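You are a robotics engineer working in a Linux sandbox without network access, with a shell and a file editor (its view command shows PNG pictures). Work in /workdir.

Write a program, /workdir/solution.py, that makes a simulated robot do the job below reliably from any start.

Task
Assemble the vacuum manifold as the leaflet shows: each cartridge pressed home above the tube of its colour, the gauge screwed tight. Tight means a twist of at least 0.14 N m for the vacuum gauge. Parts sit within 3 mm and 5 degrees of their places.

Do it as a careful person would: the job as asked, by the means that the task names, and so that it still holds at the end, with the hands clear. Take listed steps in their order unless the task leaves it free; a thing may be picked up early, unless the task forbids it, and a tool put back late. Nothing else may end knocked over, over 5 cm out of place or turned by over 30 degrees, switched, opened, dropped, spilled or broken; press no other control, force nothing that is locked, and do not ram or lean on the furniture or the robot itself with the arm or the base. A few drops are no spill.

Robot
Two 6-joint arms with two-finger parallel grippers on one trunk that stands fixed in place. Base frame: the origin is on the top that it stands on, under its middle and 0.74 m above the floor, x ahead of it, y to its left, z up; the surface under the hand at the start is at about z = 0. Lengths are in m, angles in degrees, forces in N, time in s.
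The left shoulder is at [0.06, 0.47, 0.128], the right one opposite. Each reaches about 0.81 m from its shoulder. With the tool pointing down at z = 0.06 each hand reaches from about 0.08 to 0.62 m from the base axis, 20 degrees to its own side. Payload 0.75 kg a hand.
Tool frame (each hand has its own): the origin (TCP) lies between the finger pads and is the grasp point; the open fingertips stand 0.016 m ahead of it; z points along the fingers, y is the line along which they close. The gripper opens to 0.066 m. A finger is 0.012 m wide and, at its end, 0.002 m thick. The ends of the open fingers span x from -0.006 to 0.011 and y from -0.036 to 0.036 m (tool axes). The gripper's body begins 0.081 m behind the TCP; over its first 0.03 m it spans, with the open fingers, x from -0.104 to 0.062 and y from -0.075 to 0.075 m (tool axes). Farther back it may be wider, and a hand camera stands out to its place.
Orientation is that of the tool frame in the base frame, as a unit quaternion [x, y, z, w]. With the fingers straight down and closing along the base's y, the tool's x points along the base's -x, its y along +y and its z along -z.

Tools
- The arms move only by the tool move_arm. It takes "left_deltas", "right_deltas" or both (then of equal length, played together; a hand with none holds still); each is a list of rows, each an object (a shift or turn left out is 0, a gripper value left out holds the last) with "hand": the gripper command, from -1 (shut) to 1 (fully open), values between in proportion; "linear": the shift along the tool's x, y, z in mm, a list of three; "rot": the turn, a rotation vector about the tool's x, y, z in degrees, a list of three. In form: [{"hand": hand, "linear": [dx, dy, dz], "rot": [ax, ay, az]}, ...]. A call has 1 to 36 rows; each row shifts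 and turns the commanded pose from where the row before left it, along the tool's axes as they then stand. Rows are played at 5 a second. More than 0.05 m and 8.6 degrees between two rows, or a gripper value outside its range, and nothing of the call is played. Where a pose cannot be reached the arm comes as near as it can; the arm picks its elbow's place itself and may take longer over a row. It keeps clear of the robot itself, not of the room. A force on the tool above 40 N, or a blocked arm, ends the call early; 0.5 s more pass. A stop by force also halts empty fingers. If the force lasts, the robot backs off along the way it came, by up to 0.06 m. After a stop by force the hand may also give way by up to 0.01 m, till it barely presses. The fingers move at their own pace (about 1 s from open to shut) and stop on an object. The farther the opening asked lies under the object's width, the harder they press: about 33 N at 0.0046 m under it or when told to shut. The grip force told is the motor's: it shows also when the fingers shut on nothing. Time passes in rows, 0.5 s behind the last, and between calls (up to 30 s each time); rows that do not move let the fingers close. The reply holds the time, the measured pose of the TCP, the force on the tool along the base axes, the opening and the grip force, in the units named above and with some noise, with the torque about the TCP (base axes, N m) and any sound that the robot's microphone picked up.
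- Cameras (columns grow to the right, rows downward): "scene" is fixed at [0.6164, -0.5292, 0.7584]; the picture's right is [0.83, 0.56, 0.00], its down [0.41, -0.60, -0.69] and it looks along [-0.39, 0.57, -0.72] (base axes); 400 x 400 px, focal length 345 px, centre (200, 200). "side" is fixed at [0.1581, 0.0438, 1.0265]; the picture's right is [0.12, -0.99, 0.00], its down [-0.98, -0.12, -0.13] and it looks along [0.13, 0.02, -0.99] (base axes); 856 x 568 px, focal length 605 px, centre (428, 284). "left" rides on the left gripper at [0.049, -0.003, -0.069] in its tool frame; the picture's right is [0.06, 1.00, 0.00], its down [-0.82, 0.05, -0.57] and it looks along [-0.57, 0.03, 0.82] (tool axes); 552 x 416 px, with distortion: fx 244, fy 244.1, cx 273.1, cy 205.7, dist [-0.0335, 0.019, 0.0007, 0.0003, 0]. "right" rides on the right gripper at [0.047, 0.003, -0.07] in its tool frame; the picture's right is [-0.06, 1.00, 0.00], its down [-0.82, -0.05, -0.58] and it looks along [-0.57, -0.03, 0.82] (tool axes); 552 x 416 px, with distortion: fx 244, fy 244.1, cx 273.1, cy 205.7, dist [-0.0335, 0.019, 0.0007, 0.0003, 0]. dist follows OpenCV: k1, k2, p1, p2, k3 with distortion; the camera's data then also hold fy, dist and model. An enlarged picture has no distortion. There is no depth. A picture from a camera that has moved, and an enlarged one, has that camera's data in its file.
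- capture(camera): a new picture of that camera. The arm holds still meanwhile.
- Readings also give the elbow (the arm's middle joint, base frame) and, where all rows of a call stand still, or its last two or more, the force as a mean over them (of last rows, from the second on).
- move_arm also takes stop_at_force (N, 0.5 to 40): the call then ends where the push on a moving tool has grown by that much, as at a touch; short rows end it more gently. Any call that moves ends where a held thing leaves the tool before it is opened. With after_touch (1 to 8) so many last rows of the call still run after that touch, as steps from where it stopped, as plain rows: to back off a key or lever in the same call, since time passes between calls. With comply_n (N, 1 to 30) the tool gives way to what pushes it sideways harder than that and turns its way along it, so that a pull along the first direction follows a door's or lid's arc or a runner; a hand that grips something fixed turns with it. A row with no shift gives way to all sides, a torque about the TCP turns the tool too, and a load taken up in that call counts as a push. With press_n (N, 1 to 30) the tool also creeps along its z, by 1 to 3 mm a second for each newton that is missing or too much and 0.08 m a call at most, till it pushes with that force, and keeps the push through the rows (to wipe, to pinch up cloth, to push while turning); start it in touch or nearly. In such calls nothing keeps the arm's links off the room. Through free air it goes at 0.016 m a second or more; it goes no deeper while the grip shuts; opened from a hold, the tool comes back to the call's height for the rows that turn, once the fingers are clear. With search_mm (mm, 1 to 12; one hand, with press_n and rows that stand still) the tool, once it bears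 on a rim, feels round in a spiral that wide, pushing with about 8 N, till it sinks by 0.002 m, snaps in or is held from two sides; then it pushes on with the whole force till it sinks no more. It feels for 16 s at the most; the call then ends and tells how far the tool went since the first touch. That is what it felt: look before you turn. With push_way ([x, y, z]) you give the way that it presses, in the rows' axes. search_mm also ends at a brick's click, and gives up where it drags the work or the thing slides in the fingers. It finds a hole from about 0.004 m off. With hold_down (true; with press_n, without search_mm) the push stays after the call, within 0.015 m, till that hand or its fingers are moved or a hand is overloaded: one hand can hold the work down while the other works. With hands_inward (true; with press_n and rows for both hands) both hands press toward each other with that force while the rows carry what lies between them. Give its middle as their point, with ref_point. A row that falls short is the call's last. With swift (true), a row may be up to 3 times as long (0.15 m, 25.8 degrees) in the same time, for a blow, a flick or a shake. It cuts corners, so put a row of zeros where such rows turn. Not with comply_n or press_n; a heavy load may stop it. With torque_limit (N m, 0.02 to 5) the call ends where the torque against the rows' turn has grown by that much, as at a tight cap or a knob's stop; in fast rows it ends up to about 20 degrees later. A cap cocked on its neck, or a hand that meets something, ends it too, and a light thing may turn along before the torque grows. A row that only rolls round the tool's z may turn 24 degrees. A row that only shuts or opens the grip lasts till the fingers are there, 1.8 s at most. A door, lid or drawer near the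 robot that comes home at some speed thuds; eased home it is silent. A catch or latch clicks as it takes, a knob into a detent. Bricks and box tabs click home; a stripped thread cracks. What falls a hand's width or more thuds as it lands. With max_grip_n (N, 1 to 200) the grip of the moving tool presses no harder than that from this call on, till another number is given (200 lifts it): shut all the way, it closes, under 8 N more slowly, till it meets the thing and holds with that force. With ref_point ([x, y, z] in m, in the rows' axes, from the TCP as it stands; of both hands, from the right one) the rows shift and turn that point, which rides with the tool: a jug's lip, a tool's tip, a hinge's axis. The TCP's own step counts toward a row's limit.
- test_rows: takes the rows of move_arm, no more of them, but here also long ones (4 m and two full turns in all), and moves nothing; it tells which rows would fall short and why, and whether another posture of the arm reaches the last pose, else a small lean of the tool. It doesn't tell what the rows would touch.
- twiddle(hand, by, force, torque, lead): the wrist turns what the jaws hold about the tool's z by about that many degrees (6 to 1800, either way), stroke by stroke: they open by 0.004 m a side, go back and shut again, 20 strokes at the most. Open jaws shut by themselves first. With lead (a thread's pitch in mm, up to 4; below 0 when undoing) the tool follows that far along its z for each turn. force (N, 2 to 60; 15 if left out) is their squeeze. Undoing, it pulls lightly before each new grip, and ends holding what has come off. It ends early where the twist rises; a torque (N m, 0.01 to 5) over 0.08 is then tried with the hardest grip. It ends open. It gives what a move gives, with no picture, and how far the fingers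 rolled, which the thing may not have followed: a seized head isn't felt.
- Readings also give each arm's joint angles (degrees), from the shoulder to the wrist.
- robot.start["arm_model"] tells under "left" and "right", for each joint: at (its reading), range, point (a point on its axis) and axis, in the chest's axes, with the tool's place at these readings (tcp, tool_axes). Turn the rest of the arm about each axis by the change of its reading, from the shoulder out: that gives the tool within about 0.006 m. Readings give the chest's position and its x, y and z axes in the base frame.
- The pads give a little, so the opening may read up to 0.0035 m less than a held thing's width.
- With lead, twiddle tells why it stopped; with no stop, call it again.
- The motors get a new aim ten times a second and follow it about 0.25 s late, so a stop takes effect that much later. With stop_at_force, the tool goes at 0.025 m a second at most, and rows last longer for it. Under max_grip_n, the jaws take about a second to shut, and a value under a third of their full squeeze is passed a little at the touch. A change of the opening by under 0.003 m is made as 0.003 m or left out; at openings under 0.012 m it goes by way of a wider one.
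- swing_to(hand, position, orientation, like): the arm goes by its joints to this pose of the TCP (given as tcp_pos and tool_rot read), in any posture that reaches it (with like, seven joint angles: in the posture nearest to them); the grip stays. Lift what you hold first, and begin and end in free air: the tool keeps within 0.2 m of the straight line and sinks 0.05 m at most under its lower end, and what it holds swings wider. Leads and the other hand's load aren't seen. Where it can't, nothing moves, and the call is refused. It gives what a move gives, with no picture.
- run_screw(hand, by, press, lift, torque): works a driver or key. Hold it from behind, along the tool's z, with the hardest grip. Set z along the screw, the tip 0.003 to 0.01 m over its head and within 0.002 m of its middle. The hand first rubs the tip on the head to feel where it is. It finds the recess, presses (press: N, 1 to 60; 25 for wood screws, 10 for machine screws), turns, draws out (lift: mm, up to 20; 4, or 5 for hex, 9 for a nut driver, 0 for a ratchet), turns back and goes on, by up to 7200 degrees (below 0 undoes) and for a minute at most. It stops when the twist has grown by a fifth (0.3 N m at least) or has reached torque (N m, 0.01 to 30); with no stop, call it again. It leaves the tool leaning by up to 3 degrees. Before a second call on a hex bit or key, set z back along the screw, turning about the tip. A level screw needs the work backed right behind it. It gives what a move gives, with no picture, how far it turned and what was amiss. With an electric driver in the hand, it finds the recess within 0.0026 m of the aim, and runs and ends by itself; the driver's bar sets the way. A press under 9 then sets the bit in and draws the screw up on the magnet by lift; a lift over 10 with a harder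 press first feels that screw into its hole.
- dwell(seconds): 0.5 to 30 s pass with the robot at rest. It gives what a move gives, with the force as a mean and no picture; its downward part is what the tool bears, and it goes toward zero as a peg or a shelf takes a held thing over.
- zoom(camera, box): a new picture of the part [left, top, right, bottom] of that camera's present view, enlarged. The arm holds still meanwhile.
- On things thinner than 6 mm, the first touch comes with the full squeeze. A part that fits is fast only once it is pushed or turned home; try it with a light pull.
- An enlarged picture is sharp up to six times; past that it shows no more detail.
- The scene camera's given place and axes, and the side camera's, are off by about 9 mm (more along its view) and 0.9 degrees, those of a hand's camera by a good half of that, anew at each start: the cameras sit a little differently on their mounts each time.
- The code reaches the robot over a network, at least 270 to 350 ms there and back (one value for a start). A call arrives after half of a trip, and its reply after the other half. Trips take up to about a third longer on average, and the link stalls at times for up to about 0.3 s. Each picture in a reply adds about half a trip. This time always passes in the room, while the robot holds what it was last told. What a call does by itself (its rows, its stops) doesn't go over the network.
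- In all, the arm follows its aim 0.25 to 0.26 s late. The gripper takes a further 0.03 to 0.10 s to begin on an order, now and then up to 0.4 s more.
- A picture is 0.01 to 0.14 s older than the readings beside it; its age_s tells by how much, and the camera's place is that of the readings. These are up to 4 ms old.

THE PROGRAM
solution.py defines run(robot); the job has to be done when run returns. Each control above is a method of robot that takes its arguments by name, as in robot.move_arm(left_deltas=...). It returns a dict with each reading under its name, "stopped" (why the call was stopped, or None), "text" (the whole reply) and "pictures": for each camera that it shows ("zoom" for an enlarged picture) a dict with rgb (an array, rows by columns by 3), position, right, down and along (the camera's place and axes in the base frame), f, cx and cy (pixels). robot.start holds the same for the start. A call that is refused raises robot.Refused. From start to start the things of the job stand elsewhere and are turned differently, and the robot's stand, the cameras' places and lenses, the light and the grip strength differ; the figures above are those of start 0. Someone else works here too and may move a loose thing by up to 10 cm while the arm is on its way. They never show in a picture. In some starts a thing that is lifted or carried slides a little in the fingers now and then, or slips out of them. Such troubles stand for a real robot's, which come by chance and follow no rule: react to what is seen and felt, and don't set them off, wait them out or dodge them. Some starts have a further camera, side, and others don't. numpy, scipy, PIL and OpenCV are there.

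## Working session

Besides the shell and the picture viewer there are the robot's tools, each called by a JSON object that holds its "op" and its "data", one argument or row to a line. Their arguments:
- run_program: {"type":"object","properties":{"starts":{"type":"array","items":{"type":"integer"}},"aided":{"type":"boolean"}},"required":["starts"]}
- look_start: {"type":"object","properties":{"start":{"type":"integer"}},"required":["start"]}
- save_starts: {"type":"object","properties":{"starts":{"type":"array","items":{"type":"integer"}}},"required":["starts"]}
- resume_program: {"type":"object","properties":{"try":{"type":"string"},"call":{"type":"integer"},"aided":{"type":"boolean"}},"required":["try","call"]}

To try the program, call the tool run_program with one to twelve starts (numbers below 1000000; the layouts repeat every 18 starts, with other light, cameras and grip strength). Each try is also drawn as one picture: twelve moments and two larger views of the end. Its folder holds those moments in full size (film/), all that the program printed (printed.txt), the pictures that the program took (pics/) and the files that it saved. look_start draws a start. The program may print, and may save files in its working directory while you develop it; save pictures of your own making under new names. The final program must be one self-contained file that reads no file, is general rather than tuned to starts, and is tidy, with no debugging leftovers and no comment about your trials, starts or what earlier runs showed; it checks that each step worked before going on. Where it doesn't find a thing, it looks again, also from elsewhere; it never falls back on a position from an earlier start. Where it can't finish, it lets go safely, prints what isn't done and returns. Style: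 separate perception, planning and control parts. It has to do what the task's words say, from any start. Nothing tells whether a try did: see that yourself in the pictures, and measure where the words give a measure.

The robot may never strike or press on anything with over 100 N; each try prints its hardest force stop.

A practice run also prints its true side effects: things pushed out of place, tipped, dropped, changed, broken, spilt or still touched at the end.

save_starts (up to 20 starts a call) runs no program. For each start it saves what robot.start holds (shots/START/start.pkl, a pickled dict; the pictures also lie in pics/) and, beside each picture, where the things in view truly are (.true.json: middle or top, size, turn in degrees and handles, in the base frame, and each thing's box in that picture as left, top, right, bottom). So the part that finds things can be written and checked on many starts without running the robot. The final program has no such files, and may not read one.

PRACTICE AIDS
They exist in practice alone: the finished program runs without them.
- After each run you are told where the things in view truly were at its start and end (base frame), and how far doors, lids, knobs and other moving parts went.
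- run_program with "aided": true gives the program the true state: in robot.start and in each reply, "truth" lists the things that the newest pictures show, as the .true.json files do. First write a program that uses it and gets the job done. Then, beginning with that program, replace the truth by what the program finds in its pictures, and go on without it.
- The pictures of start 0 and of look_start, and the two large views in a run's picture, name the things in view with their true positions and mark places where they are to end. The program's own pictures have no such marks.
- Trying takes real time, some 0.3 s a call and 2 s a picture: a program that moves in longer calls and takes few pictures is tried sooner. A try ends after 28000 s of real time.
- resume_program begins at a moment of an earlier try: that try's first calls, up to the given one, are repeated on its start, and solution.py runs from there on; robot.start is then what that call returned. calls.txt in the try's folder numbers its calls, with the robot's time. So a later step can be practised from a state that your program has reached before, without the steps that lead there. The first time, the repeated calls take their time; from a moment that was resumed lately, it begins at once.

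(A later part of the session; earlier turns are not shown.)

```bash
cd /workdir; cat src/g_transfers.py src/h_control.py
```

```text
# =============================================================================
# Planning, part 2: which hand takes a thing, how it holds it, and where it looks from
# =============================================================================

STANDOFF, HOVER = 60 * MM, 12 * MM


class Grasp:
    """The tool's pose in a thing's frame, the width between the pads, and how much this hold is disliked."""

    def __init__(self, T, width, cost=0.0):
        self.T, self.width, self.cost = T, width, cost


def grasps(spot, width, back, yaws, leans, cost=0.0, best_lean=0):
    """Grasps that have a spot between the pads, `back` behind the fingertips (mm and degrees)."""
    return [Grasp(tool_down(np.array(spot) * MM, yaw * DEG, lean * DEG) @ pose((-PAD_X, 0, back * MM - TIP_Z)),
                  width * MM, cost + ((lean - best_lean) / 50) ** 2) for yaw in yaws for lean in leans]


RACK_GRASPS = (grasps((37, 0, 76), 30, 7, (90, 270), range(-20, 21, 10))
               + grasps((33, 0, 76), 8, 7, (0, 180), range(-40, 41, 10), cost=0.3))
LID_GRASPS = grasps((4, 0, 15), 58, 4.5, (0, 180), range(-40, 41, 10))
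TUBE_GRASPS = (grasps((0, 0, 68), 16, 7, [0], range(-20, 21, 10))
               + grasps((0, 0, 70), 16, 4.5, [0], range(-60, 61, 10), cost=0.2))
GAUGE_GRASPS = grasps((0, 0, 29), 42, 8, [0], range(-50, 51, 10))
SCREWING_GRASPS = [Grasp(tool_down(29 * MM * EZ, 0, lean * DEG) @ pose((0, 0, 7 * MM - TIP_Z)), 42 * MM, abs(lean) / 15)
                   for lean in (0, 15, -15, 30, -30, 45, -45)]
CARTRIDGE_GRASPS = [grasp for lean, z in ((30, 36), (40, 43), (50, 47), (60, 50), (75, 50), (90, 45), (90, 30),
                                          (100, 40), (105, 40), (110, 40), (120, 40), (135, 40)) for side in (1, -1)
                    for grasp in grasps((0, 0, z), 15.5, 4.5, [0], [side * lean], best_lean=side * 65)]


class Site:
    """A place for a thing: its pose on a parent (None is the table), how far it slides in from the
    mouth, how far above its seat it may be let go, and whether it has to be pressed home."""

    def __init__(self, parent, local, depth=0.0, fall=0.0, snaps=False):
        self.parent, self.local, self.depth, self.fall, self.snaps = parent, local, depth, fall, snaps

    def pose(self):
        return (self.parent.pose() if self.parent else np.eye(4)) @ self.local

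    def offset(self, thing):
        """How far a thing is from here: sideways, upwards, and in angle."""
        T = inverse(self.pose()) @ thing.pose()
        angle = angle_between(T[:3, 2], EZ) if thing.is_round else np.linalg.norm(rotation_vector(T[:3, :3]))
        return np.linalg.norm(T[:2, 3]), T[2, 3], angle

    def holds(self, thing):
        if not thing.known() or thing.parent is not self.parent:
            return False
        aside, above, angle = self.offset(thing)
        return aside < 3.5 * MM and abs(above) < 3 * MM and angle < 4.5 * DEG


class Access:
    """How a hand gets at a thing at a site: the thing's spin there, how high above its seat it is
    held, the fingers' opening, and the way along which the open hand comes or goes."""

    def __init__(self, hand, grasp, spin, height, opening, way, cost):
        self.hand, self.grasp, self.spin, self.height = hand, grasp, spin, height
        self.opening, self.way, self.cost = opening, way, cost

    def tool(self, T, back=0.0):
        """The tool's pose when the thing's seat is at T."""
        return shifted(T @ turn(EZ * self.spin) @ self.grasp.T, EZ * self.height + self.way * back)


class Stop:
    """A site at which a thing is taken up or put down, with the best access for each hand and grasp."""

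    def __init__(self, world, thing, site, taking):
        self.thing, self.site, self.T = thing, site, site.pose()
        self.margins = np.array([(22, 0), (14, 0.1), (8, 0.4)] if taking else [(14, 0), (8, 0.05), (4, 0.2)]) * (MM, 1)
        self.heights = np.arange(0, (0 if taking else site.fall) + MM, 3 * MM)
        others = TABLE_TOP.placed(pose(-3 * MM * EZ)) + world.solids(thing)[1:]
        self.rooms = {hand: Room(world, hand, others) for hand in world.hands}
        self.lift = HOVER + lift_from(thing, site)
        self.access = functools.cache(self.access)

    def spins(self, grasp):
        up, closing = self.T[2, :3], grasp.T[:3, 1]
        if not self.thing.is_round:
            return [0.0]
        if up[2] > 0.7:
            return np.arange(0, 360, 10) * DEG
        return np.arctan2(up[1], up[0]) - np.arctan2(closing[1], closing[0]) + np.array([90, -90]) * DEG

    def postures(self, hand, grasp):
        """The spins at which the tool can be at the seat and above it, the least awkward first."""
        found = []
        for spin in self.spins(grasp):
            T = self.T @ turn(EZ * spin) @ grasp.T
            low, low_cost = posture_for(hand, T) if T[2, 2] < 0.1 else (None, np.inf)
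            if low is not None:
                high, high_cost = posture_for(hand, shifted(T, EZ * self.lift))
                if high is not None and np.abs(high - low).max() < 60 * DEG:
                    found.append((0.7 * low_cost + 0.3 * high_cost, spin))
        return sorted(found)

    def access(self, hand, grasp):
        """The cheapest access, or None."""
        best = None
        for cost, spin in self.postures(hand, grasp):
            T = self.T @ turn(EZ * spin) @ grasp.T
            ways = [-T[:3, 2]] if -T[2, 2] > 0.99 else [-T[:3, 2], unit(EZ - T[:3, 2]), EZ]
            for height, (margin, dislike) in itertools.product(self.heights, self.margins):
                least = cost + dislike + 0.3 * (height > 0) + height / 0.012
                opening = min(grasp.width + margin, FULL_GAP)
                if least >= (best.cost if best else np.inf) or self.crowding(hand, T, [EZ * height], opening) > 9:
                    continue
                lifting = self.crowding(hand, T, np.outer(np.linspace(height, self.lift, 4), EZ), grasp.width)
                for way in ways if lifting < 9 else ():
                    shifts = EZ * height + np.outer([0, 0.12, 0.3, 0.6, 1], way) * STANDOFF
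                    total = least + max(lifting, self.crowding(hand, T, shifts, opening))
                    if total < (best.cost if best else np.inf) and self.slips_off(T, shifts - EZ * height, opening):
                        best = Access(hand, grasp, spin, height, opening, way, total)
        return best

    def crowding(self, hand, T, shifts, gap):
        """A cost for how near the arm comes to other things when the tool is shifted so."""
        least = np.inf
        for shift in shifts:
            q = posture_for(hand, shifted(T, shift))[0]
            least = min(least, -1 if q is None else self.rooms[hand].clearance(q, gap))
            if least < 1.2 * MM:
                return np.inf
        return 2 * shortfall(least, 7 * MM, 1.2 * MM)

    def slips_off(self, T, shifts, gap):
        """Whether the open hand passes the thing itself."""
        balls = placed_spheres(T, hand_spheres(round(gap, 3)))
        own = self.thing.shape.placed(self.T)
        return all((own.distances(balls[:, :3] + shift) - balls[:, 3]).min() > 1.5 * MM for shift in shifts)


def lift_from(thing, site):
    """How far a thing has to rise from a site to be above all that it stands in."""
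    parent, top = site.parent, 0.0
    while parent:
        top, parent = max(top, parent.solids().corners()[:, 2].max()), parent.parent
    return top - site.pose()[2, 3] if site.parent else 0.02


def best_transfer(hands, source, target):
    """The cheapest (cost, access to take, access to put) for one hand, or None."""
    bounds = []
    for hand, grasp in itertools.product(hands, source.thing.grasps):
        first = source.postures(hand, grasp)
        second = first and target.postures(hand, grasp)
        if second:
            bounds.append((grasp.cost + first[0][0] + second[0][0], hand, grasp))
    best = None
    for bound, hand, grasp in sorted(bounds, key=lambda entry: entry[0]):
        if best and bound >= best[0]:
            break
        take = source.access(hand, grasp)
        put = take and target.access(hand, grasp)
        if put and (not best or grasp.cost + take.cost + put.cost < best[0]):
            best = grasp.cost + take.cost + put.cost, take, put
    return best


def free_sites(world, thing, rng):
    """Sites on the table with room around the thing, at random."""
    others = world.solids(thing)[1:]
    for _ in range(1500):
        place = flat_pose(rng.uniform(0.08, 0.52), rng.uniform(-0.42, 0.42), rng.uniform(0, 2 * np.pi))
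        T = place @ shifted(thing.rests[0], -apply(thing.rests[0], thing.middle) * (1, 1, 0))
        if others.distances(apply(T, surface_spheres(thing.shape)[:, :3])).min() > 0.03:
            yield Site(None, T)


def plan_transfer(world, thing, site, relays):
    """The cost, the access with which to take a thing, and the site to bring it to: its own, or, where
    no hand can well do both, one of the relays, from which it can go on. None if there is no way."""
    source = Stop(world, thing, Site(thing.parent, thing.placement.local()), taking=True)
    target = Stop(world, thing, site, taking=False)
    direct = best_transfer(world.hands, source, target)
    plans = [(direct[0], direct[1], site)] if direct else []
    if thing.parent is None and (not direct or direct[0] > 3.5):
        for relay in relays:
            second = best_transfer(world.hands, Stop(world, thing, relay, taking=True), target)
            first = second and best_transfer(world.hands, source, Stop(world, thing, relay, taking=False))
            if first:
                plans.append((1.5 + 0.5 * first[0] + second[0], first[1], relay))
                if len(plans) > 12:
                    break
    return min(plans, key=lambda plan: plan[0], default=None)


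def viewpoint(room, solids, hidden_by, distances, slant, earlier, rng):
    """A (cost, posture) from which a hand's camera sees these solids well, at about this slant,
    and not from where they were looked at earlier."""
    hand, corners = room.hand, solids.corners()
    spot = (corners.min(0) + corners.max(0)) / 2
    probes = spot + (corners[rng.permutation(len(corners))[:32]] - spot) * 0.8
    best = np.inf, None
    for _ in range(700):
        off, distance = rng.uniform(-25, 20) * DEG, rng.uniform(*distances)
        T = looking_at(hand, spot, distance, rng.uniform(-np.pi, np.pi), slant + off, rng.uniform(-np.pi, np.pi))
        q, cost = posture_for(hand, T)
        eye = apply(T, hand.mount.T[:3, 3])
        cost += (off / (30 * DEG)) ** 2 + distance / distances[1]
        cost += sum(shortfall(np.linalg.norm(np.cross(unit(eye - spot), unit(other - spot))), 0.8, 0.3)
                    for other in earlier)
        if cost < best[0]:
            cost += 5 * hidden_share(eye, probes, hidden_by, room.other) + 0.15 * np.abs(q - hand.joints()).max()
        if cost < best[0] and room.clearance(q, FULL_GAP) > 0.025:
            best = cost, q
    return best


class Stroke:
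    """A turn of the hand about an upright round thing, clockwise from a first spin."""

    def __init__(self, access, angle):
        self.access, self.angle = access, angle

    def path(self, angle, sink=0.0):
        """The joint angles for turning on from where the hand is."""
        hand, grasp = self.access.hand, self.access.grasp.T
        axis = hand.kinematics.forward(hand.joints()) @ inverse(grasp)
        path = [hand.kinematics.solve(axis @ flat_pose(0, 0, -angle * share, -sink * share) @ grasp)
                for share in np.linspace(0, 1, int(abs(angle) / (5 * DEG)) + 2)]
        return None if any(q is None for q in path) else np.array(path)


def plan_stroke(world, thing):
    """The best stroke with which any hand can screw an upright thing in, or None."""
    T, best, pitch = thing.pose(), (np.inf, None), 10 * DEG
    for hand, grasp in itertools.product(world.hands, SCREWING_GRASPS):
        room, opening, run = Room(world, hand, world.solids(thing)), grasp.width + 14 * MM, []
        for spin in np.arange(54, 0, -1) * pitch if grasp.cost < best[0] else ():
            tool = T @ turn(EZ * spin) @ grasp.T
            q, cost = posture_for(hand, tool)
            if q is None or room.clearance(q, opening) < 4 * MM:
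                run = []
                continue
            if run and np.abs(q - run[-1][0]).max() > 3 * pitch:
                run = []
            run = run[-18:] + [(q, cost, spin, tool)]
            for first, (_, _, start, tool) in enumerate(run[:-4]):
                total = grasp.cost + np.mean([entry[1] for entry in run[first:]]) + 1.5 * np.pi / (start - spin)
                if total < best[0] and posture_for(hand, tool @ pose(-EZ * STANDOFF))[0] is not None:
                    best = total, Stroke(Access(hand, grasp, start, 0, opening, -tool[:3, 2], total), start - spin)
    return best[1]


# =============================================================================
# Control: moving a soft arm with friction in its joints to where it is meant to be
# =============================================================================

class Trouble(Exception):
    """A step did not go as planned."""


class Arm:
    """Each joint's command leads the joint by its friction and, in contact, by a strain."""

    STIFFNESS = np.array([43, 215, 190, 10, 37, 10])

    def __init__(self, robot, world, hand):
        self.robot, self.world, self.hand = robot, world, hand
        self.lead, self.strain = np.zeros(6), np.zeros(6)
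        self.reply, self.heard = None, ""

    def call(self, **arguments):
        """Moves the arm, takes in its readings, and notices a lost load."""
        hand, load = self.hand, self.world.held_by(self.hand)
        try:
            self.reply = reply = self.robot.move_arm(**arguments)
        except self.robot.Refused as refusal:
            raise Trouble(f"a move was refused ({refusal})")
        reading = hand.kinematics.solve(tool_pose(reply, hand.name))
        hand.posture, hand.gap = Posture(hand, reading), reply[hand.name + "_finger_gap"]
        self.heard += str(reply.get("heard", ""))
        if reply["stopped"]:
            self.lead, self.strain = -self.friction(reading)[0], np.zeros(6)
        if load and hand.gap < load.width - 5 * MM:
            load.lose()
            raise Trouble(f"the {load.name} slipped out of the fingers")
        return reply

    def rows(self, rows, **limits):
        for first in range(0, len(rows), 36):
            if self.call(**{self.hand.name + "_deltas": rows[first:first + 36]}, **limits)["stopped"]:
                return False
        return True

    def friction(self, q):
        """The middle and half the width of the band in which each joint's command can lie without moving it."""
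        load = self.hand.kinematics.gravity(q)[1]
        return (np.array([0, -0.12 * load, 0, 0, 0, 0]) * DEG,
                np.array([0.12, 0.1 + 0.08 * abs(load), 0.3, 0.13, 0.2, 0.12]) * DEG)

    def strain_for(self, force, point):
        """The strain with which the hand exerts this force at a point, and no torque about it."""
        wrench = np.r_[force, np.cross(point - self.hand.pose()[:3, 3], force)]
        return self.hand.kinematics.jacobian(self.hand.joints()).T @ wrench / self.STIFFNESS

    def follow(self, path, pace=1.0, gap=None, strain=None, **limits):
        """Plays a path of joint angles from where the arm is. A move into contact names the strain
        to end with; any other move lets the strain go. False if the move was stopped."""
        kinematics, here = self.hand.kinematics, self.hand.posture.reading
        readings = np.array([here] + [self.hand.reading_for(q) for q in self.timed(path, pace)])
        strains = np.linspace(self.strain, np.zeros(6) if strain is None else strain, len(readings))
        commands = [kinematics.forward(here + self.friction(here)[0] + self.lead + self.strain)]
        for before, q, self.strain in zip(readings, readings[1:], strains[1:]):
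            middle, width = self.friction(q)
            self.lead = np.clip(self.lead + 8 * (q - before), -width, width)
            commands.append(kinematics.forward(q + middle + self.lead + self.strain))
        rows = [row for A, B in zip(commands, commands[1:]) for row in rows_between(A, B)] + [{}, {}]
        if gap is not None:
            rows[0]["hand"] = grip_value(gap)
        completed = self.rows(rows, **limits)
        if completed and strain is not None:
            self.strain = strain + readings[-1] - self.hand.posture.reading
        return completed

    def timed(self, path, pace):
        """One posture for each row, easing in and out."""
        poses = [self.hand.kinematics.forward(q) for q in path]
        lengths = [max(*(np.array(apart(A, B)) / (0.042, 7.5 * DEG)), np.abs(a - b).max() / (9 * DEG), 1e-6)
                   for A, B, a, b in zip(poses, poses[1:], path, path[1:])]
        way = np.r_[0, np.cumsum(lengths)]
        count = int(way[-1] / pace) + 3
        speeds = np.minimum(np.minimum(np.arange(count), np.arange(count)[::-1]) + 1, 3)
        marks = way[-1] * np.cumsum(speeds) / speeds.sum()
        return np.column_stack([np.interp(marks, way, joint) for joint in np.transpose(path)])

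    def slide(self, T, pace=0.4, **options):
        """Moves the tool in a straight line. False if the move was stopped."""
        unwobble = inverse(self.hand.wobble())
        path = straight(self.hand, self.hand.pose() @ unwobble, T @ unwobble)
        if path is None:
            raise Trouble("the way is out of reach")
        return self.follow(path, pace, **options)

    def settle(self, T, tolerance=0.6 * MM, tries=3):
        for _ in range(tries):
            distance, angle = apart(self.hand.pose(), T)
            if distance < tolerance and angle < tolerance / 0.1:
                return
            self.slide(T)

    def rise(self, height):
        """Lifts the hand straight up by this much, or as far as the arm can."""
        for share in (1, 0.75, 0.5, 0.25):
            T = shifted(self.hand.pose(), EZ * height * share)
            if posture_for(self.hand, T)[0] is not None and straight(self.hand, self.hand.pose(), T) is not None:
                self.slide(T)
                return

    def grip(self, gap, **limits):
        self.rows([{"hand": grip_value(gap)}], **limits)


class Body:
    """Both arms, of which one at a time travels through free air."""

    def __init__(self, robot, world):
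        self.world, self.arms = world, {hand: Arm(robot, world, hand) for hand in world.hands}
        self.keep_out = []

    def park(self, hand):
        if np.abs(hand.joints() - parked(hand)).max() > 5 * DEG:
            self.move(hand, parked(hand))

    def travel(self, hand, goal, gap=None):
        """Takes one arm to a posture, with the other arm out of the way."""
        self.park(self.world.other(hand))
        self.move(hand, goal, gap)

    def obstacles(self, hand):
        load = self.world.held_by(self.world.other(hand))
        return joined([self.world.solids(), *self.keep_out, *([load.solids()] if load else ())])

    def move(self, hand, goal, gap=None):
        load = self.world.held_by(hand)
        room = Room(self.world, hand, self.obstacles(hand), load and load.shape.placed(load.placement.local()),
                    beside=[self.world.other(hand).joints()])
        path = None if goal is None else room.route(hand.joints(), goal, max(hand.gap, gap or 0))
        if path is None:
            raise Trouble(f"there is no free way for the {hand.name} arm")
        hand.wobbles = ()
        if not self.arms[hand].follow(path, gap=gap):
            raise Trouble(f"the {hand.name} arm was stopped on its way")


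def grip_value(gap):
    return float(np.clip(2 * gap / FULL_GAP - 1, -1, 1))


def rows_between(A, B):
    count = int(max(np.array(apart(A, B)) / (0.048, 8.3 * DEG))) + 1
    poses = [between(A, B, share) for share in np.linspace(0, 1, count + 1)]
    twists = [twist_of(inverse(a) @ b) for a, b in zip(poses, poses[1:])]
    return [{"linear": (twist[:3] / MM).tolist(), "rot": (twist[3:] / DEG).tolist()} for twist in twists]
```

```bash
cd /workdir; cat src/i_scout.py src/j_handling.py src/k_job.py
```

```text
# =============================================================================
# Looking around: the first survey, closer views, and the search for what is lost
# =============================================================================

# Joint angles from which a hand camera overlooks its half of the table, well above all things.
OVERLOOKS = np.array([[25, -19, 87, 32, 75, 108], [-2, -35, 110, 48, 92, 76], [67, -13, 74, -14, 96, 28],
                      [46, -28, 88, -32, 108, -101], [109, -23, 91, -38, 93, -161]]) * DEG
MORE_OVERLOOKS = np.array([[75, -14, 82, -32, 86, -130], [37, -28, 88, 32, 107, 103],
                           [62, -25, 96, 13, 69, 120]]) * DEG
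UNSURVEYED = box((60, 900), 650, (0, 110), ANY) + box((430, 900), 450, (0, 265), ANY)


class Scout:
    def __init__(self, eyes, body):
        self.eyes, self.body, self.world = eyes, body, eyes.world
        self.rng = np.random.default_rng(0)

    def look(self, hand, things, close_on=None):
        """Takes a picture from where the hand is and fits these things to it."""
        shot = self.eyes.shoot(hand, close_on)
        for thing in things:
            self.eyes.track(shot, thing)
        return shot

    def free_hands(self):
        return [hand for hand in self.world.hands if not self.world.held_by(hand)]

    def go_to_view(self, solids, hidden_by, distances, slant, earlier):
        """Takes a free hand to a new viewpoint on some solids, and gives that hand."""
        views = [(*viewpoint(Room(self.world, hand, self.body.obstacles(hand)), solids, hidden_by, distances,
                             slant, earlier, self.rng), hand) for hand in self.free_hands()]
        _, posture, hand = min(views, key=lambda view: view[0])
        self.body.travel(hand, posture, FULL_GAP)
        earlier.append(apply(hand.pose(), hand.mount.T[:3, 3]))
        return hand

    def overlook(self, postures):
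        for hand in self.free_hands():
            for posture in postures:
                self.body.travel(hand, posture, FULL_GAP)
                yield self.eyes.shoot(hand)

    def survey(self, large, small):
        """Finds the things that lie about, the large ones first. Gives the pictures."""
        shots, self.body.keep_out = [], [UNSURVEYED]
        for postures in (OVERLOOKS, MORE_OVERLOOKS):
            shots += self.overlook(postures)
            for wanted in (large, large + small):
                for shot in shots:
                    for thing in wanted:
                        self.eyes.track(shot, thing)
                    for thing in wanted:
                        if not thing.known():
                            self.eyes.discover(shot, thing)
            if all(thing.known() for thing in large + small):
                break
        self.body.keep_out = []
        return shots

    def verify(self, thing):
        """Looks at a thing from new viewpoints until it is seen. If it isn't, it is lost."""
        earlier = []
        for slant in (20, 35, 35):
            hand = self.go_to_view(thing.solids(), self.world.solids(thing), (0.16, 0.3), slant * DEG, earlier)
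            if thing in self.look(hand, thing.family(), close_on=thing.solids()).seen:
                return
        thing.lose()

    def search_views(self, thing):
        """Pictures from around the place where a thing was last, then of the whole table."""
        if thing.last_pose is not None:
            around, earlier = box(90, 90, (0, 10), ANY).placed(flat_pose(*thing.last_pose[:2, 3], 0)), []
            for slant in (15, 25, 25):
                yield self.eyes.shoot(self.go_to_view(around, self.world.solids(), (0.26, 0.4), slant * DEG, earlier))
        yield from self.overlook(np.vstack([OVERLOOKS, MORE_OVERLOOKS]))

    def find(self, thing, sites):
        """Searches the table, and these sites, for a lost thing."""
        for hand in self.world.hands:
            if hand.pose()[2, 3] < 0.15:
                self.body.arms[hand].rise(0.16 - hand.pose()[2, 3])
        height = np.ptp(thing.shape.corners()[:, 2]) / MM
        self.body.keep_out = [box((60, 900), 650, (0, min(height, 110)), ANY)]
        try:
            for shot in self.search_views(thing):
                for other in self.world.things:
                    if other.parent is None:
                        self.eyes.track(shot, other)
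                if self.eyes.discover(shot, thing) or any(self.is_at(shot, thing, site) for site in sites):
                    return
        finally:
            self.body.keep_out = []
        raise Trouble(f"the {thing.name} cannot be found")

    def is_at(self, shot, thing, site):
        if site.parent.known():
            thing.put(site.parent, site.local, spread_of((2, 2, 4), 3))
            if self.eyes.track(shot, thing):
                return True
            thing.parent = thing.placement = None
        return False


# =============================================================================
# Handling: taking a thing, putting it in its place, and screwing it in
# =============================================================================

IN_HAND, SLID_IN_HAND = spread_of((2, 0.4, 2), (0.8, 3, 0.8)), spread_of((7, 0.4, 7), (0.8, 12, 0.8))
TOUCH = 18


class Handling:
    """One hand at work on one thing."""

    def __init__(self, scout, hand, thing):
        self.scout, self.world, self.body = scout, scout.world, scout.body
        self.hand, self.arm, self.thing = hand, scout.body.arms[hand], thing

    def look(self, close=True):
        return self.scout.look(self.hand, self.thing.family(), self.thing.solids() if close else None)

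    def reach(self, access, look_must_show):
        """Brings the open fingers round the thing, aiming anew on the way."""
        thing, arm = self.thing, self.arm
        self.body.travel(self.hand, self.hand.kinematics.solve(access.tool(thing.pose(), STANDOFF)), access.opening)
        root = thing.family()[0]
        if not self.look(close=False).seen and not self.look().seen and look_must_show:
            root.lose()
            raise Trouble(f"the {root.name} is not where it was")
        free = arm.slide(access.tool(thing.pose(), 22 * MM), stop_at_force=TOUCH)
        if free:
            self.look()
            arm.settle(access.tool(thing.pose(), 18 * MM), tolerance=1.2 * MM, tries=2)
            free = arm.slide(access.tool(thing.pose()), stop_at_force=TOUCH)
        if not free and apart(self.hand.pose(), access.tool(thing.pose()))[0] > 3 * MM:
            self.give_up(access, f"the fingers met something on their way to the {thing.name}")
        arm.settle(access.tool(thing.pose()), tolerance=1.2 * MM, tries=2)

    def close(self, access, force=200):
        self.arm.grip(0, max_grip_n=force)
        if not -4 * MM < self.hand.gap - access.grasp.width < 2 * MM:
            self.give_up(access, f"the fingers did not close on the {self.thing.name}")

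    def leave(self, access):
        if self.arm.strain.any():
            self.arm.slide(self.hand.pose())
        self.arm.grip(access.opening)
        self.arm.slide(shifted(self.hand.pose(), access.way * STANDOFF))

    def give_up(self, access, reason):
        self.leave(access)
        self.thing.loosen(spread_of(4, 3))
        self.scout.verify(self.thing)
        raise Trouble(reason)

    def take(self, access, look_must_show):
        """Grips the thing and lifts it clear. The pads square it up along the line on which they close."""
        thing, hand = self.thing, self.hand
        self.reach(access, look_must_show)
        self.close(access)
        lift = HOVER + lift_from(thing, Site(thing.parent, thing.placement.local()))
        planned = inverse(turn(EZ * access.spin) @ access.grasp.T)
        off = twist_of(inverse(hand.pose()) @ thing.pose() @ inverse(planned)) * [1, 0, 1, 0, 1, 0]
        thing.put(hand, step(off) @ planned, IN_HAND, pivot=PAD)
        thing.width = access.grasp.width
        self.arm.slide(shifted(hand.pose(), EZ * lift))
        self.check_hold()

    def check_hold(self):
        """Sees how the thing sits in the fingers now."""
        shot = self.scout.look(self.hand, [], self.thing.solids())
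        for spread in (IN_HAND, SLID_IN_HAND):
            self.thing.loosen(spread)
            if self.scout.eyes.track(shot, self.thing):
                return
        self.thing.loosen(IN_HAND)


class Placing(Handling):
    """Puts a held thing on a site. Where the hand's own camera cannot tell well enough how the two
    are lined up, the other hand watches from the side."""

    def __init__(self, scout, thing, site):
        super().__init__(scout, thing.parent, thing)
        self.site, self.stop = site, Stop(self.world, thing, site, taking=False)
        self.family = site.parent.family() if site.parent else []
        self.access = self.plan()
        self.watcher, self.viewpoints = None, []

    def plan(self):
        return self.stop.access(self.hand, Grasp(inverse(self.thing.placement.local()), self.thing.width))

    def tool(self, height):
        seat = self.site.pose() @ turn(EZ * self.access.spin)
        return shifted(seat @ inverse(self.thing.placement.local()), EZ * height)

    def height(self):
        return (self.thing.pose()[2, 3] - self.site.pose()[2, 3]) - self.access.height

    def run(self):
        self.hover()
        if self.site.parent:
            self.insert()
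        else:
            self.arm.slide(self.tool(-1.5 * MM), strain=0, stop_at_force=TOUCH)
        self.release()

    def hover(self):
        """Carries the thing to above its site, and makes sure that the site is still there."""
        self.body.travel(self.hand, self.hand.kinematics.solve(self.tool(self.stop.lift + 6 * MM)))
        before = self.thing.placement.local()
        self.check_hold()
        slid, turned = apart(before, self.thing.placement.local())
        if slid > 3 * MM or turned > 4 * DEG:
            self.access = self.plan()
            if self.access is None:
                raise Trouble(f"the {self.thing.name} has shifted in the fingers")
            self.body.move(self.hand, self.hand.kinematics.solve(self.tool(self.stop.lift + 6 * MM)))
        seen = self.scout.look(self.hand, self.family).seen
        while self.family and not seen.intersection(self.family):
            if len(self.viewpoints) == 2:
                self.family[0].lose()
                raise Trouble(f"the {self.family[0].name} is not where it was")
            seen = self.watch()

    def scene(self):
        """The thing where it is, and where it will enter."""
        return self.thing.solids() + self.thing.shape.placed(shifted(self.site.pose(), EZ * (self.site.depth - 0.015)))

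    def watch(self):
        """Takes the other hand to a new view from the side. Gives the things that it sees."""
        watcher, kinematics = self.world.other(self.hand), self.hand.kinematics
        postures = [kinematics.solve(T) for T in (self.tool(0), shifted(self.tool(0), self.access.way * STANDOFF))]
        room = Room(self.world, watcher, self.body.obstacles(watcher),
                    beside=[self.hand.joints()] + [q for q in postures if q is not None])
        own = apply(self.hand.pose(), self.hand.mount.T[:3, 3])
        hidden_by = self.world.solids(*self.family[:1])
        _, posture = viewpoint(room, self.scene(), hidden_by, (0.2, 0.4), 55 * DEG, [own, *self.viewpoints],
                               self.scout.rng)
        self.body.move(watcher, posture, FULL_GAP)
        self.watcher = watcher
        self.viewpoints.append(apply(watcher.pose(), watcher.mount.T[:3, 3]))
        return self.scout.look(watcher, [*self.family, self.thing]).seen

    def observe(self):
        """Looks closely with each camera at hand. True if the thing itself was seen."""
        cameras = [self.hand, self.watcher] if self.watcher else [self.hand]
        things = list(dict.fromkeys([*self.family, self.thing]))
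        return any([self.thing in self.scout.look(camera, things, self.scene()).seen for camera in cameras])

    def doubt(self):
        """How uncertain it is where the thing's foot is over its site, at the worst end."""
        covariance = self.world.expect(self.site.parent.chain(), self.thing.chain())[1]
        swing = 0 if self.thing.is_round else covariance[5, 5] * self.thing.shape.halves.max() ** 2
        return np.sqrt(eigvalsh(covariance[:2, :2])[-1] + swing)

    def insert(self):
        site, arm = self.site, self.arm
        for attempt in range(6):
            arm.settle(self.tool(max(self.height() + self.access.height, site.depth + 6 * MM)), 1.5 * MM, tries=1)
            arm.slide(self.tool(site.depth + 6 * MM), stop_at_force=TOUCH)
            self.observe()
            if (self.doubt() > 0.45 * MM or site.snaps or attempt) and len(self.viewpoints) <= attempt // 2:
                self.watch()
                self.observe()
            arm.settle(self.tool(site.depth + 4 * MM), tolerance=0.9 * MM, tries=2)
            arm.heard = ""
            arm.slide(self.tool(self.access.height), pace=0.25, strain=0, stop_at_force=TOUCH)
            self.thing.loosen(IN_HAND)
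            self.observe()
            if self.height() < min(site.depth / 2, 12 * MM):
                return self.press() if site.snaps else None
            arm.slide(shifted(self.hand.pose(), EZ * (site.depth + 5 * MM - self.height() - self.access.height)))
            self.check_hold()
        raise Trouble(f"the {self.thing.name} does not go in")

    def press(self):
        """Pushes straight down along the thing, ever harder, until it snaps home."""
        for force in (6, 10, 14, 18, 22, 26):
            if "snap" in self.arm.heard:
                break
            self.arm.slide(self.tool(0), strain=self.arm.strain_for(-EZ * force, self.site.pose()[:3, 3]))
            self.thing.loosen(IN_HAND)
            self.observe()

    def release(self):
        """Lets go, backs away and sees where the thing has come to rest."""
        thing, site = self.thing, self.site
        if self.arm.strain.any():
            self.arm.slide(self.tool(self.height() + self.access.height) if site.snaps else self.hand.pose())
        spread = spread_of((2, 2, 3), 2.5) if site.parent else spread_of((4, 4, 0.5), (2, 2, 8))
        thing.put(site.parent, site.local @ turn(EZ * self.access.spin), spread)
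        self.leave(self.access)
        if not self.observe():
            self.scout.verify(thing)


class Screwing(Handling):
    """Screws an upright thing in, stroke by stroke, until the twist says that it is tight."""

    PITCH, LAST_BIT = 1.35 * MM, 18 * DEG

    def __init__(self, scout, thing, stroke):
        super().__init__(scout, stroke.access.hand, thing)
        self.stroke, self.access = stroke, stroke.access

    def run(self):
        self.reach(self.access, look_must_show=False)
        turned, tight, snug = 0.0, False, False
        while not tight and turned < 5 * 2 * np.pi:
            self.close(self.access, 200 if snug else 20)
            start = self.hand.pose()
            if snug:
                tight, snug = self.tighten(), False
            else:
                snug = not self.turn(self.stroke.angle, 1.0, torque_limit=0.1)
            angle = abs(rotation_vector(self.hand.pose()[:3, :3] @ start[:3, :3].T)[2])
            turned += max(angle, 20 * DEG)
            self.arm.grip(self.access.opening, max_grip_n=200)
            sunk = shifted(self.thing.placement.local(), -EZ * self.PITCH * angle / (2 * np.pi))
            self.thing.put(self.thing.parent, sunk, spread_of((0.5, 0.5, 1), 1))
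            if not tight:
                self.turn(-angle, 1.0)
                self.look()
                self.arm.settle(self.access.tool(self.thing.pose()), tolerance=1.2 * MM, tries=2)
        self.leave(self.access)
        self.thing.family()[0].loosen(spread_of((4, 4, 0.3), (0.15, 0.15, 3)))
        self.look(close=False)
        self.look()
        return tight

    def turn(self, angle, pace, **limits):
        path = self.stroke.path(angle, sink=max(angle, 0) * self.PITCH / (2 * np.pi))
        if path is None:
            self.give_up(self.access, "the stroke is out of reach")
        return self.arm.follow(path, pace, **limits)

    def tighten(self):
        """Turns on slowly. True if the twist rose to well above what counts as tight."""
        stopped = not self.turn(self.LAST_BIT, 0.08, torque_limit=0.3)
        return stopped or self.arm.reply[self.hand.name + "_ft_torque"][2] > 0.22


# =============================================================================
# The job, in the leaflet's order: rack, tubes, lid, gauge, cartridges
# =============================================================================

COLOUR_NAMES = {RED: "red", YELLOW: "yellow", BLUE: "blue"}


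def lying(radius, middle, slope=0.0):
    """A round thing on its side: its axis rises by the slope and is `radius` high at `middle` (mm)."""
    return pose((0, 0, radius * MM), rotation(EY * (90 - slope) * DEG)) @ pose((0, 0, -middle * MM))


def at(x, y, z):
    return pose(np.array([x, y, z]) * MM)


class Job:
    ATTEMPTS = 8

    def __init__(self, robot):
        self.tank, self.stand = Thing("tank", TANK), Thing("stand", STAND)
        self.rack, self.lid = Thing("rack", RACK, grasps=RACK_GRASPS), Thing("lid", LID, grasps=LID_GRASPS)
        self.leaflet = Thing("leaflet", LEAFLET, exactness=0.1)
        self.gauge = Thing("gauge", GAUGE, [lying(21, 28)], GAUGE_GRASPS, is_round=True)
        self.tubes = {colour: Thing(name + " tube", tube_shape(colour), [lying(8, 50)], TUBE_GRASPS, is_round=True)
                      for colour, name in COLOUR_NAMES.items()}
        self.cartridges = {colour: Thing(name + " cartridge", cartridge_shape(colour), [lying(9, 36, 2.6)],
                                         CARTRIDGE_GRASPS, is_round=True) for colour, name in COLOUR_NAMES.items()}
        self.sites = {
            self.rack: Site(self.tank, at(0, 0, 14.3), depth=92 * MM, fall=6 * MM),
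            **{self.tubes[c]: Site(self.rack, at(x, 0, 5), depth=42.5 * MM, fall=24 * MM) for c, x in PLACES.items()},
            self.lid: Site(self.tank, at(0, 0, 100), depth=6 * MM),
            self.gauge: Site(self.lid, at(SOCKET_X, 0, 26), depth=6 * MM),
            **{self.cartridges[c]: Site(self.lid, at(x, 0, 21.5), depth=9 * MM, snaps=True) for c, x in PLACES.items()}}
        self.screwed_in = Site(self.lid, at(SOCKET_X, 0, 22))
        self.stand_sites, self.done = {}, []
        self.world = World([Hand(name, robot.start) for name in ("left", "right")], [
            self.lid, self.stand, self.rack, self.tank, *self.cartridges.values(), self.gauge, *self.tubes.values(),
            self.leaflet])
        self.body = Body(robot, self.world)
        self.scout = Scout(Eyes(robot, self.world), self.body)

    def survey(self):
        shots = self.scout.survey([self.lid, self.stand, self.rack, self.tank],
                                  [self.leaflet, *self.cartridges.values()])
        for thing in (self.stand, self.tank, self.rack, self.lid):
            self.locate(thing)
        self.read_stand(shots)

    def read_stand(self, shots):
        """Puts the gauge and the tubes on the stand, the tubes in the order that the pictures support best."""
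        slots = [Site(self.stand, at(x, y, 4), depth=28 * MM, fall=10 * MM) for x, y in STAND_SLOTS]
        bands = [tube_shape(RED)[1:2].placed(slot.pose()) for slot in slots]
        seen = [[self.scout.eyes.hues(shot, band, self.world.solids()) for shot in shots] for band in bands]
        order = max(itertools.permutations(PLACES),
                    key=lambda order: sum(hues[colour] for colour, row in zip(order, seen) for hues in row))
        self.stand_sites = {self.tubes[colour]: slot for colour, slot in zip(order, slots)}
        self.stand_sites[self.gauge] = Site(self.stand, at(75, 0, 21), depth=11 * MM)
        for thing, site in self.stand_sites.items():
            thing.put(self.stand, site.local, spread_of(1.2, 1.5))

    def locate(self, thing):
        """Searches for whatever is lost of a thing and of what it rests on."""
        for member in thing.family():
            if member.placement is None:
                sites = [sites[member] for sites in (self.stand_sites, self.sites) if member in sites]
                self.scout.find(member, sites)

    def relays(self, thing):
        if thing in self.stand_sites and self.stand.known():
            yield self.stand_sites[thing]
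        yield from free_sites(self.world, thing, self.scout.rng)

    def put_aside(self, thing):
        for site in itertools.islice(self.relays(thing), 300):
            placing = Placing(self.scout, thing, site)
            if placing.access and placing.access.cost < 2:
                return placing.run()
        raise Trouble(f"there is no place to put the {thing.name} down")

    def bring(self, thing):
        """Works on a thing until it is seen to sit in its place."""
        site, troubles = self.sites[thing], []
        while len(troubles) < self.ATTEMPTS:
            try:
                self.locate(site.parent)
                self.locate(thing)
                if site.holds(thing):
                    return
                self.transfer(thing, site, troubles)
                if not site.holds(thing):
                    troubles.append(f"the {thing.name} does not sit in its place")
            except Trouble as trouble:
                troubles.append(str(trouble))
        raise Trouble(troubles[-1])

    def transfer(self, thing, site, troubles):
        if not isinstance(thing.parent, Hand):
            plan = plan_transfer(self.world, thing, site, self.relays(thing))
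            if plan is None:
                self.scout.verify(thing)
                raise Trouble(f"no hand can bring the {thing.name} to its place")
            _, access, site = plan
            Handling(self.scout, access.hand, thing).take(access, look_must_show=len(troubles) % 3 < 2)
        placing = Placing(self.scout, thing, site)
        placing.run() if placing.access else self.put_aside(thing)

    def screw_in_gauge(self):
        reason = "the gauge does not get tight"
        for _ in range(3):
            try:
                self.locate(self.gauge)
                if self.gauge.parent is not self.lid:
                    self.bring(self.gauge)
                stroke = plan_stroke(self.world, self.gauge)
                if stroke and Screwing(self.scout, self.gauge, stroke).run() and self.screwed_in.holds(self.gauge):
                    return
            except Trouble as trouble:
                reason = str(trouble)
        raise Trouble(reason)

    def assemble(self):
        self.survey()
        for thing in self.sites:
            self.bring(thing)
            if thing is self.gauge:
                self.screw_in_gauge()
            self.done.append(thing)

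    def withdraw(self):
        """Puts down whatever is held and takes both hands away."""
        for hand in self.world.hands:
            with contextlib.suppress(Trouble):
                if self.world.held_by(hand):
                    self.put_aside(self.world.held_by(hand))
        for hand in self.world.hands * 2:
            with contextlib.suppress(Trouble):
                self.body.park(hand)


def run(robot):
    job = Job(robot)
    try:
        job.assemble()
        print("The manifold is assembled.")
    except Trouble as trouble:
        left = ", ".join(thing.name for thing in job.sites if thing not in job.done)
        print(f"Stopped because {trouble}. Not done: {left}.")
    finally:
        job.withdraw()
```

```bash
cd /workdir; cat dev/harness.py dev/shots.py dev/build.py dev/m.py dev/v7.py; ls runs
```

```text
import pickle, time, traceback, io, zlib, base64
np.set_printoptions(precision=1,suppress=True,linewidth=190)
class Recorder:
    def __init__(self, robot):
        self._r=robot; self.start=robot.start; self.Refused=robot.Refused; self.log=[]; self.notes=[]; self.last=robot.start; self.truth={}
    def __getattr__(self, name):
        def f(**kw):
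            r=getattr(self._r,name)(**kw); self.last=r if 'time_s' in r else self.last
            c=dict(r); c['pictures']={k:dict(p,rgb=cv2.imencode('.png',p['rgb'])[1]) for k,p in (r.get('pictures') or {}).items()}
            self.log.append((name,kw,c)); self.truth.update({t['name']:t for t in r.get('truth') or []})
            if r.get('stopped'): say('   STOPPED:',str(r['stopped'])[:110])
            if r.get('heard'): say('   HEARD',r['heard'])
            return r
        return f
    def save(self):
        pickle.dump(dict(start=self.start,log=self.log,notes=self.notes),open('log.pkl','wb'))
        open('notes.txt','w').write('\n'.join(SAID)+'\n')
SAID=[]; REC=[]; QUIET=[True]
def say(*a):
    SAID.append('%3d '%(len(REC[0].log) if REC else 0)+' '.join(str(x) for x in a))
def mmdeg(T):
    t=twist_of(T); return '%s %s'%(t[:3]/MM,t[3:]/DEG)
def wrapm(cls,name,after=None,before=None):
    orig=getattr(cls,name)
    def f(self,*a,**k):
        b=before(self,*a,**k) if before else None
        r=orig(self,*a,**k)
        if after: after(self,r,b,*a,**k)
        return r
    setattr(cls,name,f)
def _trouble(self,*a): Exception.__init__(self,*a); say('TROUBLE',*a)
Trouble.__init__=_trouble
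wrapm(Arm,'follow',before=lambda s,*a,**k:s.hand.posture.reading,
      after=lambda s,ok,q0,path,*a,**k:s.robot.notes.append(('move',s.hand.name,q0,s.hand.reading_for(path[-1]),s.hand.posture.reading,s.lead.copy(),ok,s.strain.copy(),len(s.robot.log))))
def _slid(s,ok,b,T,*a,**k):
    n=s.hand.name; say('  slide %.0f: off'%(b/MM),(s.hand.pose()[:3,3]-T[:3,3])/MM,'%.1f°'%(apart(s.hand.pose(),T)[1]/DEG),'F',np.array(s.reply[n+'_contact_force']))
wrapm(Arm,'slide',before=lambda s,T,*a,**k:apart(s.hand.pose(),T)[0],after=_slid)
wrapm(Arm,'grip',after=lambda s,r,b,gap,**k:say('  grip %.0f -> %.1f'%(gap/MM,s.hand.gap/MM),s.reply[s.hand.name+'_grip_force']))
wrapm(Screwing,'turn',before=lambda s,*a,**k:s.hand.pose(),after=lambda s,r,b,angle,*a,**k:say('  turn %.0f: %.0f'%(angle/DEG,apart(b,s.hand.pose())[1]/DEG),'tq',s.arm.reply[s.hand.name+'_ft_torque'],tru('gauge'),tru('tank')))
_fit=fit_shape; LASTFIT=[None]
def fit_shape(*a,**k):
    LASTFIT[0]=_fit(*a,**k); return LASTFIT[0]
def _tracked(s,ok,b,shot,thing):
    if QUIET[0] or b is None: return
    T=s.world.expect(shot.camera,thing.chain())[0]; f=LASTFIT[0]; R=shot.pose()[:3,:3]
    if ok: say('  %s see'%shot.hand.name[0],thing.name,'q%.2f n%d'%(f.quality,f.count),'moved',R@(apply(T,thing.middle)-apply(b,thing.middle))/MM,R@b[:3,:3]@twist_of(inverse(b)@T)[3:]/DEG)
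    elif f: say('  %s MISS'%shot.hand.name[0],thing.name,'q%.2f n%d'%(f.quality,f.count))
def _pretrack(s,shot,thing):
    LASTFIT[0]=None
    return s.world.expect(shot.camera,thing.chain())[0] if thing.known() and thing not in shot.seen else None
wrapm(Eyes,'track',before=_pretrack,after=_tracked)
wrapm(Eyes,'discover',after=lambda s,ok,b,shot,thing:QUIET[0] or say('  discover',thing.name,ok,mmdeg(thing.pose()) if ok else ''))
PENDING=[]
def overlay():
    while PENDING:
        eyes,shot,n,poses,balls=PENDING.pop()
        im=cv2.resize(shot.view.rgb,None,fx=2,fy=2,interpolation=cv2.INTER_CUBIC); k=2
        m=cv2.resize(shot.view.clear,None,fx=2,fy=2,interpolation=cv2.INTER_NEAREST); im[cv2.Canny(m*255,50,100)>0]=(255,128,0)
        for th in eyes.world.things if not QUIET[0] else ():
            if th.known():
                T,_=eyes.world.expect(shot.camera,th.chain())
                o=eyes.outliner(shot.view,th,th.pose())(T)
                if len(o):
                    P=apply(T,o.points); px=shot.view.project(P)[P[:,2]>0]
                    for p in px[shot.view.shows(px)]: cv2.circle(im,tuple((((p+.5)*k-.5)*16).astype(int).tolist()),18,(0,255,255) if th in shot.seen else (255,0,255),-1,cv2.LINE_AA,4)
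        cv2.putText(im,'%d %s'%(n,shot.hand.name[0]),(5,30),0,1,(255,255,0),2); cv2.imwrite('v%03d.jpg'%n,im[:,:,::-1],[1,85])
        eyes.robot.notes.append(('shot',n,shot.hand.name,shot.pose(),{th.name:th.pose() for th in eyes.world.things if th.known()},[t.name for t in shot.seen],shot.hand.table_rgb,shot.hand.gap,shot.hand.mount.local(),np.zeros((0,4)),np.packbits(shot.view.clear)))
wrapm(Eyes,'shoot',before=lambda *a,**k:overlay(),after=lambda s,shot,b,*a,**k:PENDING.append((s,shot,len(s.robot.log),0,0)))
wrapm(Arm,'call',before=lambda *a,**k:overlay())
def tru(name):
    for n,t in REC[0].truth.items():
        if all(w in n for w in name.split()): return '%s z%s yaw%s tilt%s'%(t['centre'],t['foot_top_z'],t['yaw'],t['tilt'])
    return ''
def now(): return 't=%.0f'%REC[0].last.get('time_s',0)
def lean(a): return 'lean %.0f'%(np.arcsin(np.clip(a.grasp.T[2,0],-1,1))/DEG if a.grasp.T[2,2]<=0 else np.sign(a.grasp.T[2,0])*180-np.arcsin(a.grasp.T[2,0])/DEG)
wrapm(Handling,'take',before=lambda s,a,**k:say('TAKE',s.hand.name,s.thing.name,now(),lean(a),'open %.0f cost %.1f'%(a.opening/MM,a.cost)))
wrapm(Placing,'run',before=lambda s:say('PUT',s.thing.name,'on',s.site.parent and s.site.parent.name,now(),'h %.0f open %.0f cost %.1f'%(s.access.height/MM,s.access.opening/MM,s.access.cost)),
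      after=lambda s,r,b:say('PLACED',s.thing.name,off(s) if s.thing.known() else 'LOST',tru(s.thing.name)))
def off(s):
    T=inverse(s.site.pose())@s.thing.pose(); R=s.site.pose()[:3,:3]
    return '%s tilt %s'%(R@T[:3,3]/MM,(R@T[:3,2])[:2]/DEG)
wrapm(Placing,'observe',after=lambda s,r,b:s.site.parent and say('  foot',off(s),'doubt %.2f'%(s.doubt()/MM),tru(s.thing.name)))
wrapm(Placing,'watch',before=lambda s:say('  WATCH'))
wrapm(Screwing,'run',before=lambda s:say('SCREW',s.hand.name,now(),lean(s.access),'stroke %.0f'%(s.stroke.angle/DEG)),after=lambda s,r,b:say('SCREWED',r,mmdeg(s.thing.placement.local()),tru('gauge'),tru('tank')))
wrapm(Scout,'find',before=lambda s,t,*a:say('FIND',t.name,now()))
wrapm(Scout,'verify',before=lambda s,t,*a:say('VERIFY',t.name,now()))
def save_state(job,name):
    overlay()
    for h in job.world.hands: h.lens.rgb=h.lens.soft=h.lens.tones=h.lens.clear=None
    class P(pickle.Pickler):
        def persistent_id(self,o): return 'ROBOT' if o is REC[0] else o.__name__ if isinstance(o,type) and globals().get(o.__name__) is o else None
    for a in job.body.arms.values(): a.reply=None
    with open('state_%s.pkl'%name,'wb') as f: P(f).dump(job)
    say('STATE',name)
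def load_state(text,robot):
    class U(pickle.Unpickler):
        def persistent_load(self,n): return robot if n=='ROBOT' else globals()[n]
    job=U(io.BytesIO(zlib.decompress(base64.b85decode(text)))).load(); QUIET[0]=False
    return job
wrapm(Job,'survey',after=lambda s,*a,**k:(overlay(),QUIET.__setitem__(0,False),save_state(s,'survey')))
wrapm(Job,'bring',after=lambda s,r,b,th:save_state(s,th.name.replace(' ','_')))
wrapm(Job,'screw_in_gauge',after=lambda s,r,b:save_state(s,'tight'))
_run=run
def run(robot):
    rec=Recorder(robot); REC.append(rec)
    try:
        if 'experiment' in globals(): experiment(load_state(STATE,rec))
        elif 'STATE' in globals():
            job=load_state(STATE,rec)
            try:
                for th in list(job.sites)[len(job.done):]:
                    if th is not job.gauge or not job.screwed_in.holds(th):
                        job.bring(th)
                        if th is job.gauge: job.screw_in_gauge()
                    job.done.append(th)
            except Trouble as t: print(t)
            job.withdraw()
        else: _run(rec)
    except Exception: say(traceback.format_exc()); print(traceback.format_exc()[-400:])
    overlay(); say('END',now()); rec.save()
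exec(open('/workdir/dev/replay.py').read())
class Still:
    def __init__(s,T): s.T=T
def logged(run,calls=None):
    """yields (n, view, camera pose, {name: pose}, seen names, hand name, gap, mount)"""
    d=load_log(glob.glob('/workdir/runs/%s*'%run)[0])
    for e in d['notes']:
        if e[0]=='shot' and (calls is None or e[1] in calls):
            _,n,hand,cam,poses,seen,rgb,gap,mount=e[:9]
            v=View(list(d['log'][n-1][2]['pictures'].values())[0]); v.classify(rgb)
            for hull in finger_hulls(gap,1.2*MM): v.cover(apply(inverse(mount),hull))
            if len(e)>10: v.clear=np.unpackbits(e[10])[:v.clear.size].reshape(v.clear.shape)
            v.table_rgb=rgb
            yield n,v,cam,poses,seen,hand,gap,mount
def shapes():
    s={'tank':TANK,'rack':RACK,'lid':LID,'stand':STAND,'gauge':GAUGE,'leaflet':LEAFLET}
    for c,n in COLOUR_NAMES.items(): s[n+' tube']=tube_shape(c); s[n+' cartridge']=cartridge_shape(c)
    return s
def outliner(v,poses,name,S=None):
    S=S or shapes(); at=poses[name]
    others=joined([TABLE_TOP,POLE]+[S[k].placed(T) for k,T in poses.items() if k!=name]).placed(inverse(at))
    return lambda T: outline_of(S[name],others,inverse(T)[:3,3],at[2,:3],1/v.focal)
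def show(v,of,T,k=1.5,label='',crop=True):
    o=of(T); o=o[v.shows(v.project(apply(T,o.points)))]
    im=cv2.resize(v.rgb,None,fx=k,fy=k,interpolation=cv2.INTER_CUBIC)
    if len(o):
        px,ac,mv=in_picture(v,o,T); grain=max(1.0,0.3*MM*v.focal/np.median(apply(T,o.points)[:,2]))
        off,sure=find_edges(v,o,px,ac,2*grain)[:2]; m=sure*np.exp(-(off/grain/1.3)**2)
        for p,s in zip(px,m): dots(im,p[None],(0,255,255) if s>.5 else (255,255,0) if s>.1 else (255,0,255),k,1.2)
        if crop:
            lo=np.maximum(px.min(0)*k-40,0).astype(int); hi=(px.max(0)*k+40).astype(int); im=im[lo[1]:hi[1],lo[0]:hi[0]].copy()
    cv2.putText(im,label,(3,16),0,.5,(255,255,0),1)
    return im
exec(open('/workdir/dev/faces.py').read())
import glob,sys,zlib,base64
src=''.join(open(f).read() for f in sorted(glob.glob('/workdir/src/*.py')))
def part(m):
    if m.endswith('.pkl'): return 'STATE=%r\n'%base64.b85encode(zlib.compress(open(m,'rb').read()))
    if '=' in m: return m+'\n'
    return open('/workdir/dev/'+m+'.py').read()
open('/workdir/solution.py','w').write(src+''.join('\n\n'+part(m) for m in sys.argv[1:]))
import sys,cv2,numpy as np,glob
d=glob.glob('/workdir/runs/%s*'%sys.argv[1])[0]; cols=int(sys.argv[2]); k=float(sys.argv[3])
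ims=[cv2.resize(cv2.imread('%s/v%03d.jpg'%(d,int(n))),None,fx=k,fy=k,interpolation=cv2.INTER_AREA) for n in sys.argv[4:]]
h=max(i.shape[0] for i in ims);w=max(i.shape[1] for i in ims);rows=-(-len(ims)//cols)
m=np.zeros((h*rows,w*cols,3),np.uint8)
for k,i in enumerate(ims): m[k//cols*h:k//cols*h+i.shape[0],k%cols*w:k%cols*w+i.shape[1]]=i
cv2.imwrite('/workdir/pics/t.png',m)
exec(open('/workdir/dev/shots.py').read())
rng=np.random.default_rng(0)
R2=joined([box(92.5,21.5,(43.5,47.5),GREY),box(92.5,21.5,(0,5),GREY),box((-84,17),18,(5,13),GREY),box((87,92.5),21.5,(5,43.5),GREY),box((-92.5,-87),21.5,(5,43.5),GREY),box((22,52),4,(47.5,83),GREY)])+RACK[6:]
obs=[];ims=[]
for n,v,cam,poses,*_ in logged('020',(56,58,61,64)):
    S=shapes(); S['rack']=R2
    poses['rack']=flat_pose(.354,.162,15*DEG)@pose((0,0,.0215),rotation(EX*90*DEG))@at(0,0,-41.5)
    of=outliner(v,poses,'rack',S); g=inverse(cam)@poses['rack']
    f=fit_shape(v,of,g,np.diag(spread_of((4,1.5,4),(.5,1,.5))**2),rng,.6)
    if f: obs.append((v,of,f.T,np.diag(spread_of(2,1)**2))); ims.append(show(v,of,f.T,2.5,'%d q%.2f'%(n,f.quality)))
face_fit(R2,obs,[('z',47.5),('x',92.5),('x',-92.5)],prior=2)
montage(ims,2)
002_start1
003_start1
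004_start0
005_start0
006_start0
007_start0
008_start0
008_start12
008_start14
008_start15
008_start17
008_start8
011_start24
011_start25
011_start28
011_start40
011_start47
011_start50
012_start4
013_start4
014_start4
015_start4
016_start4
017_start4
018_start4
019_start4
020_start4
```

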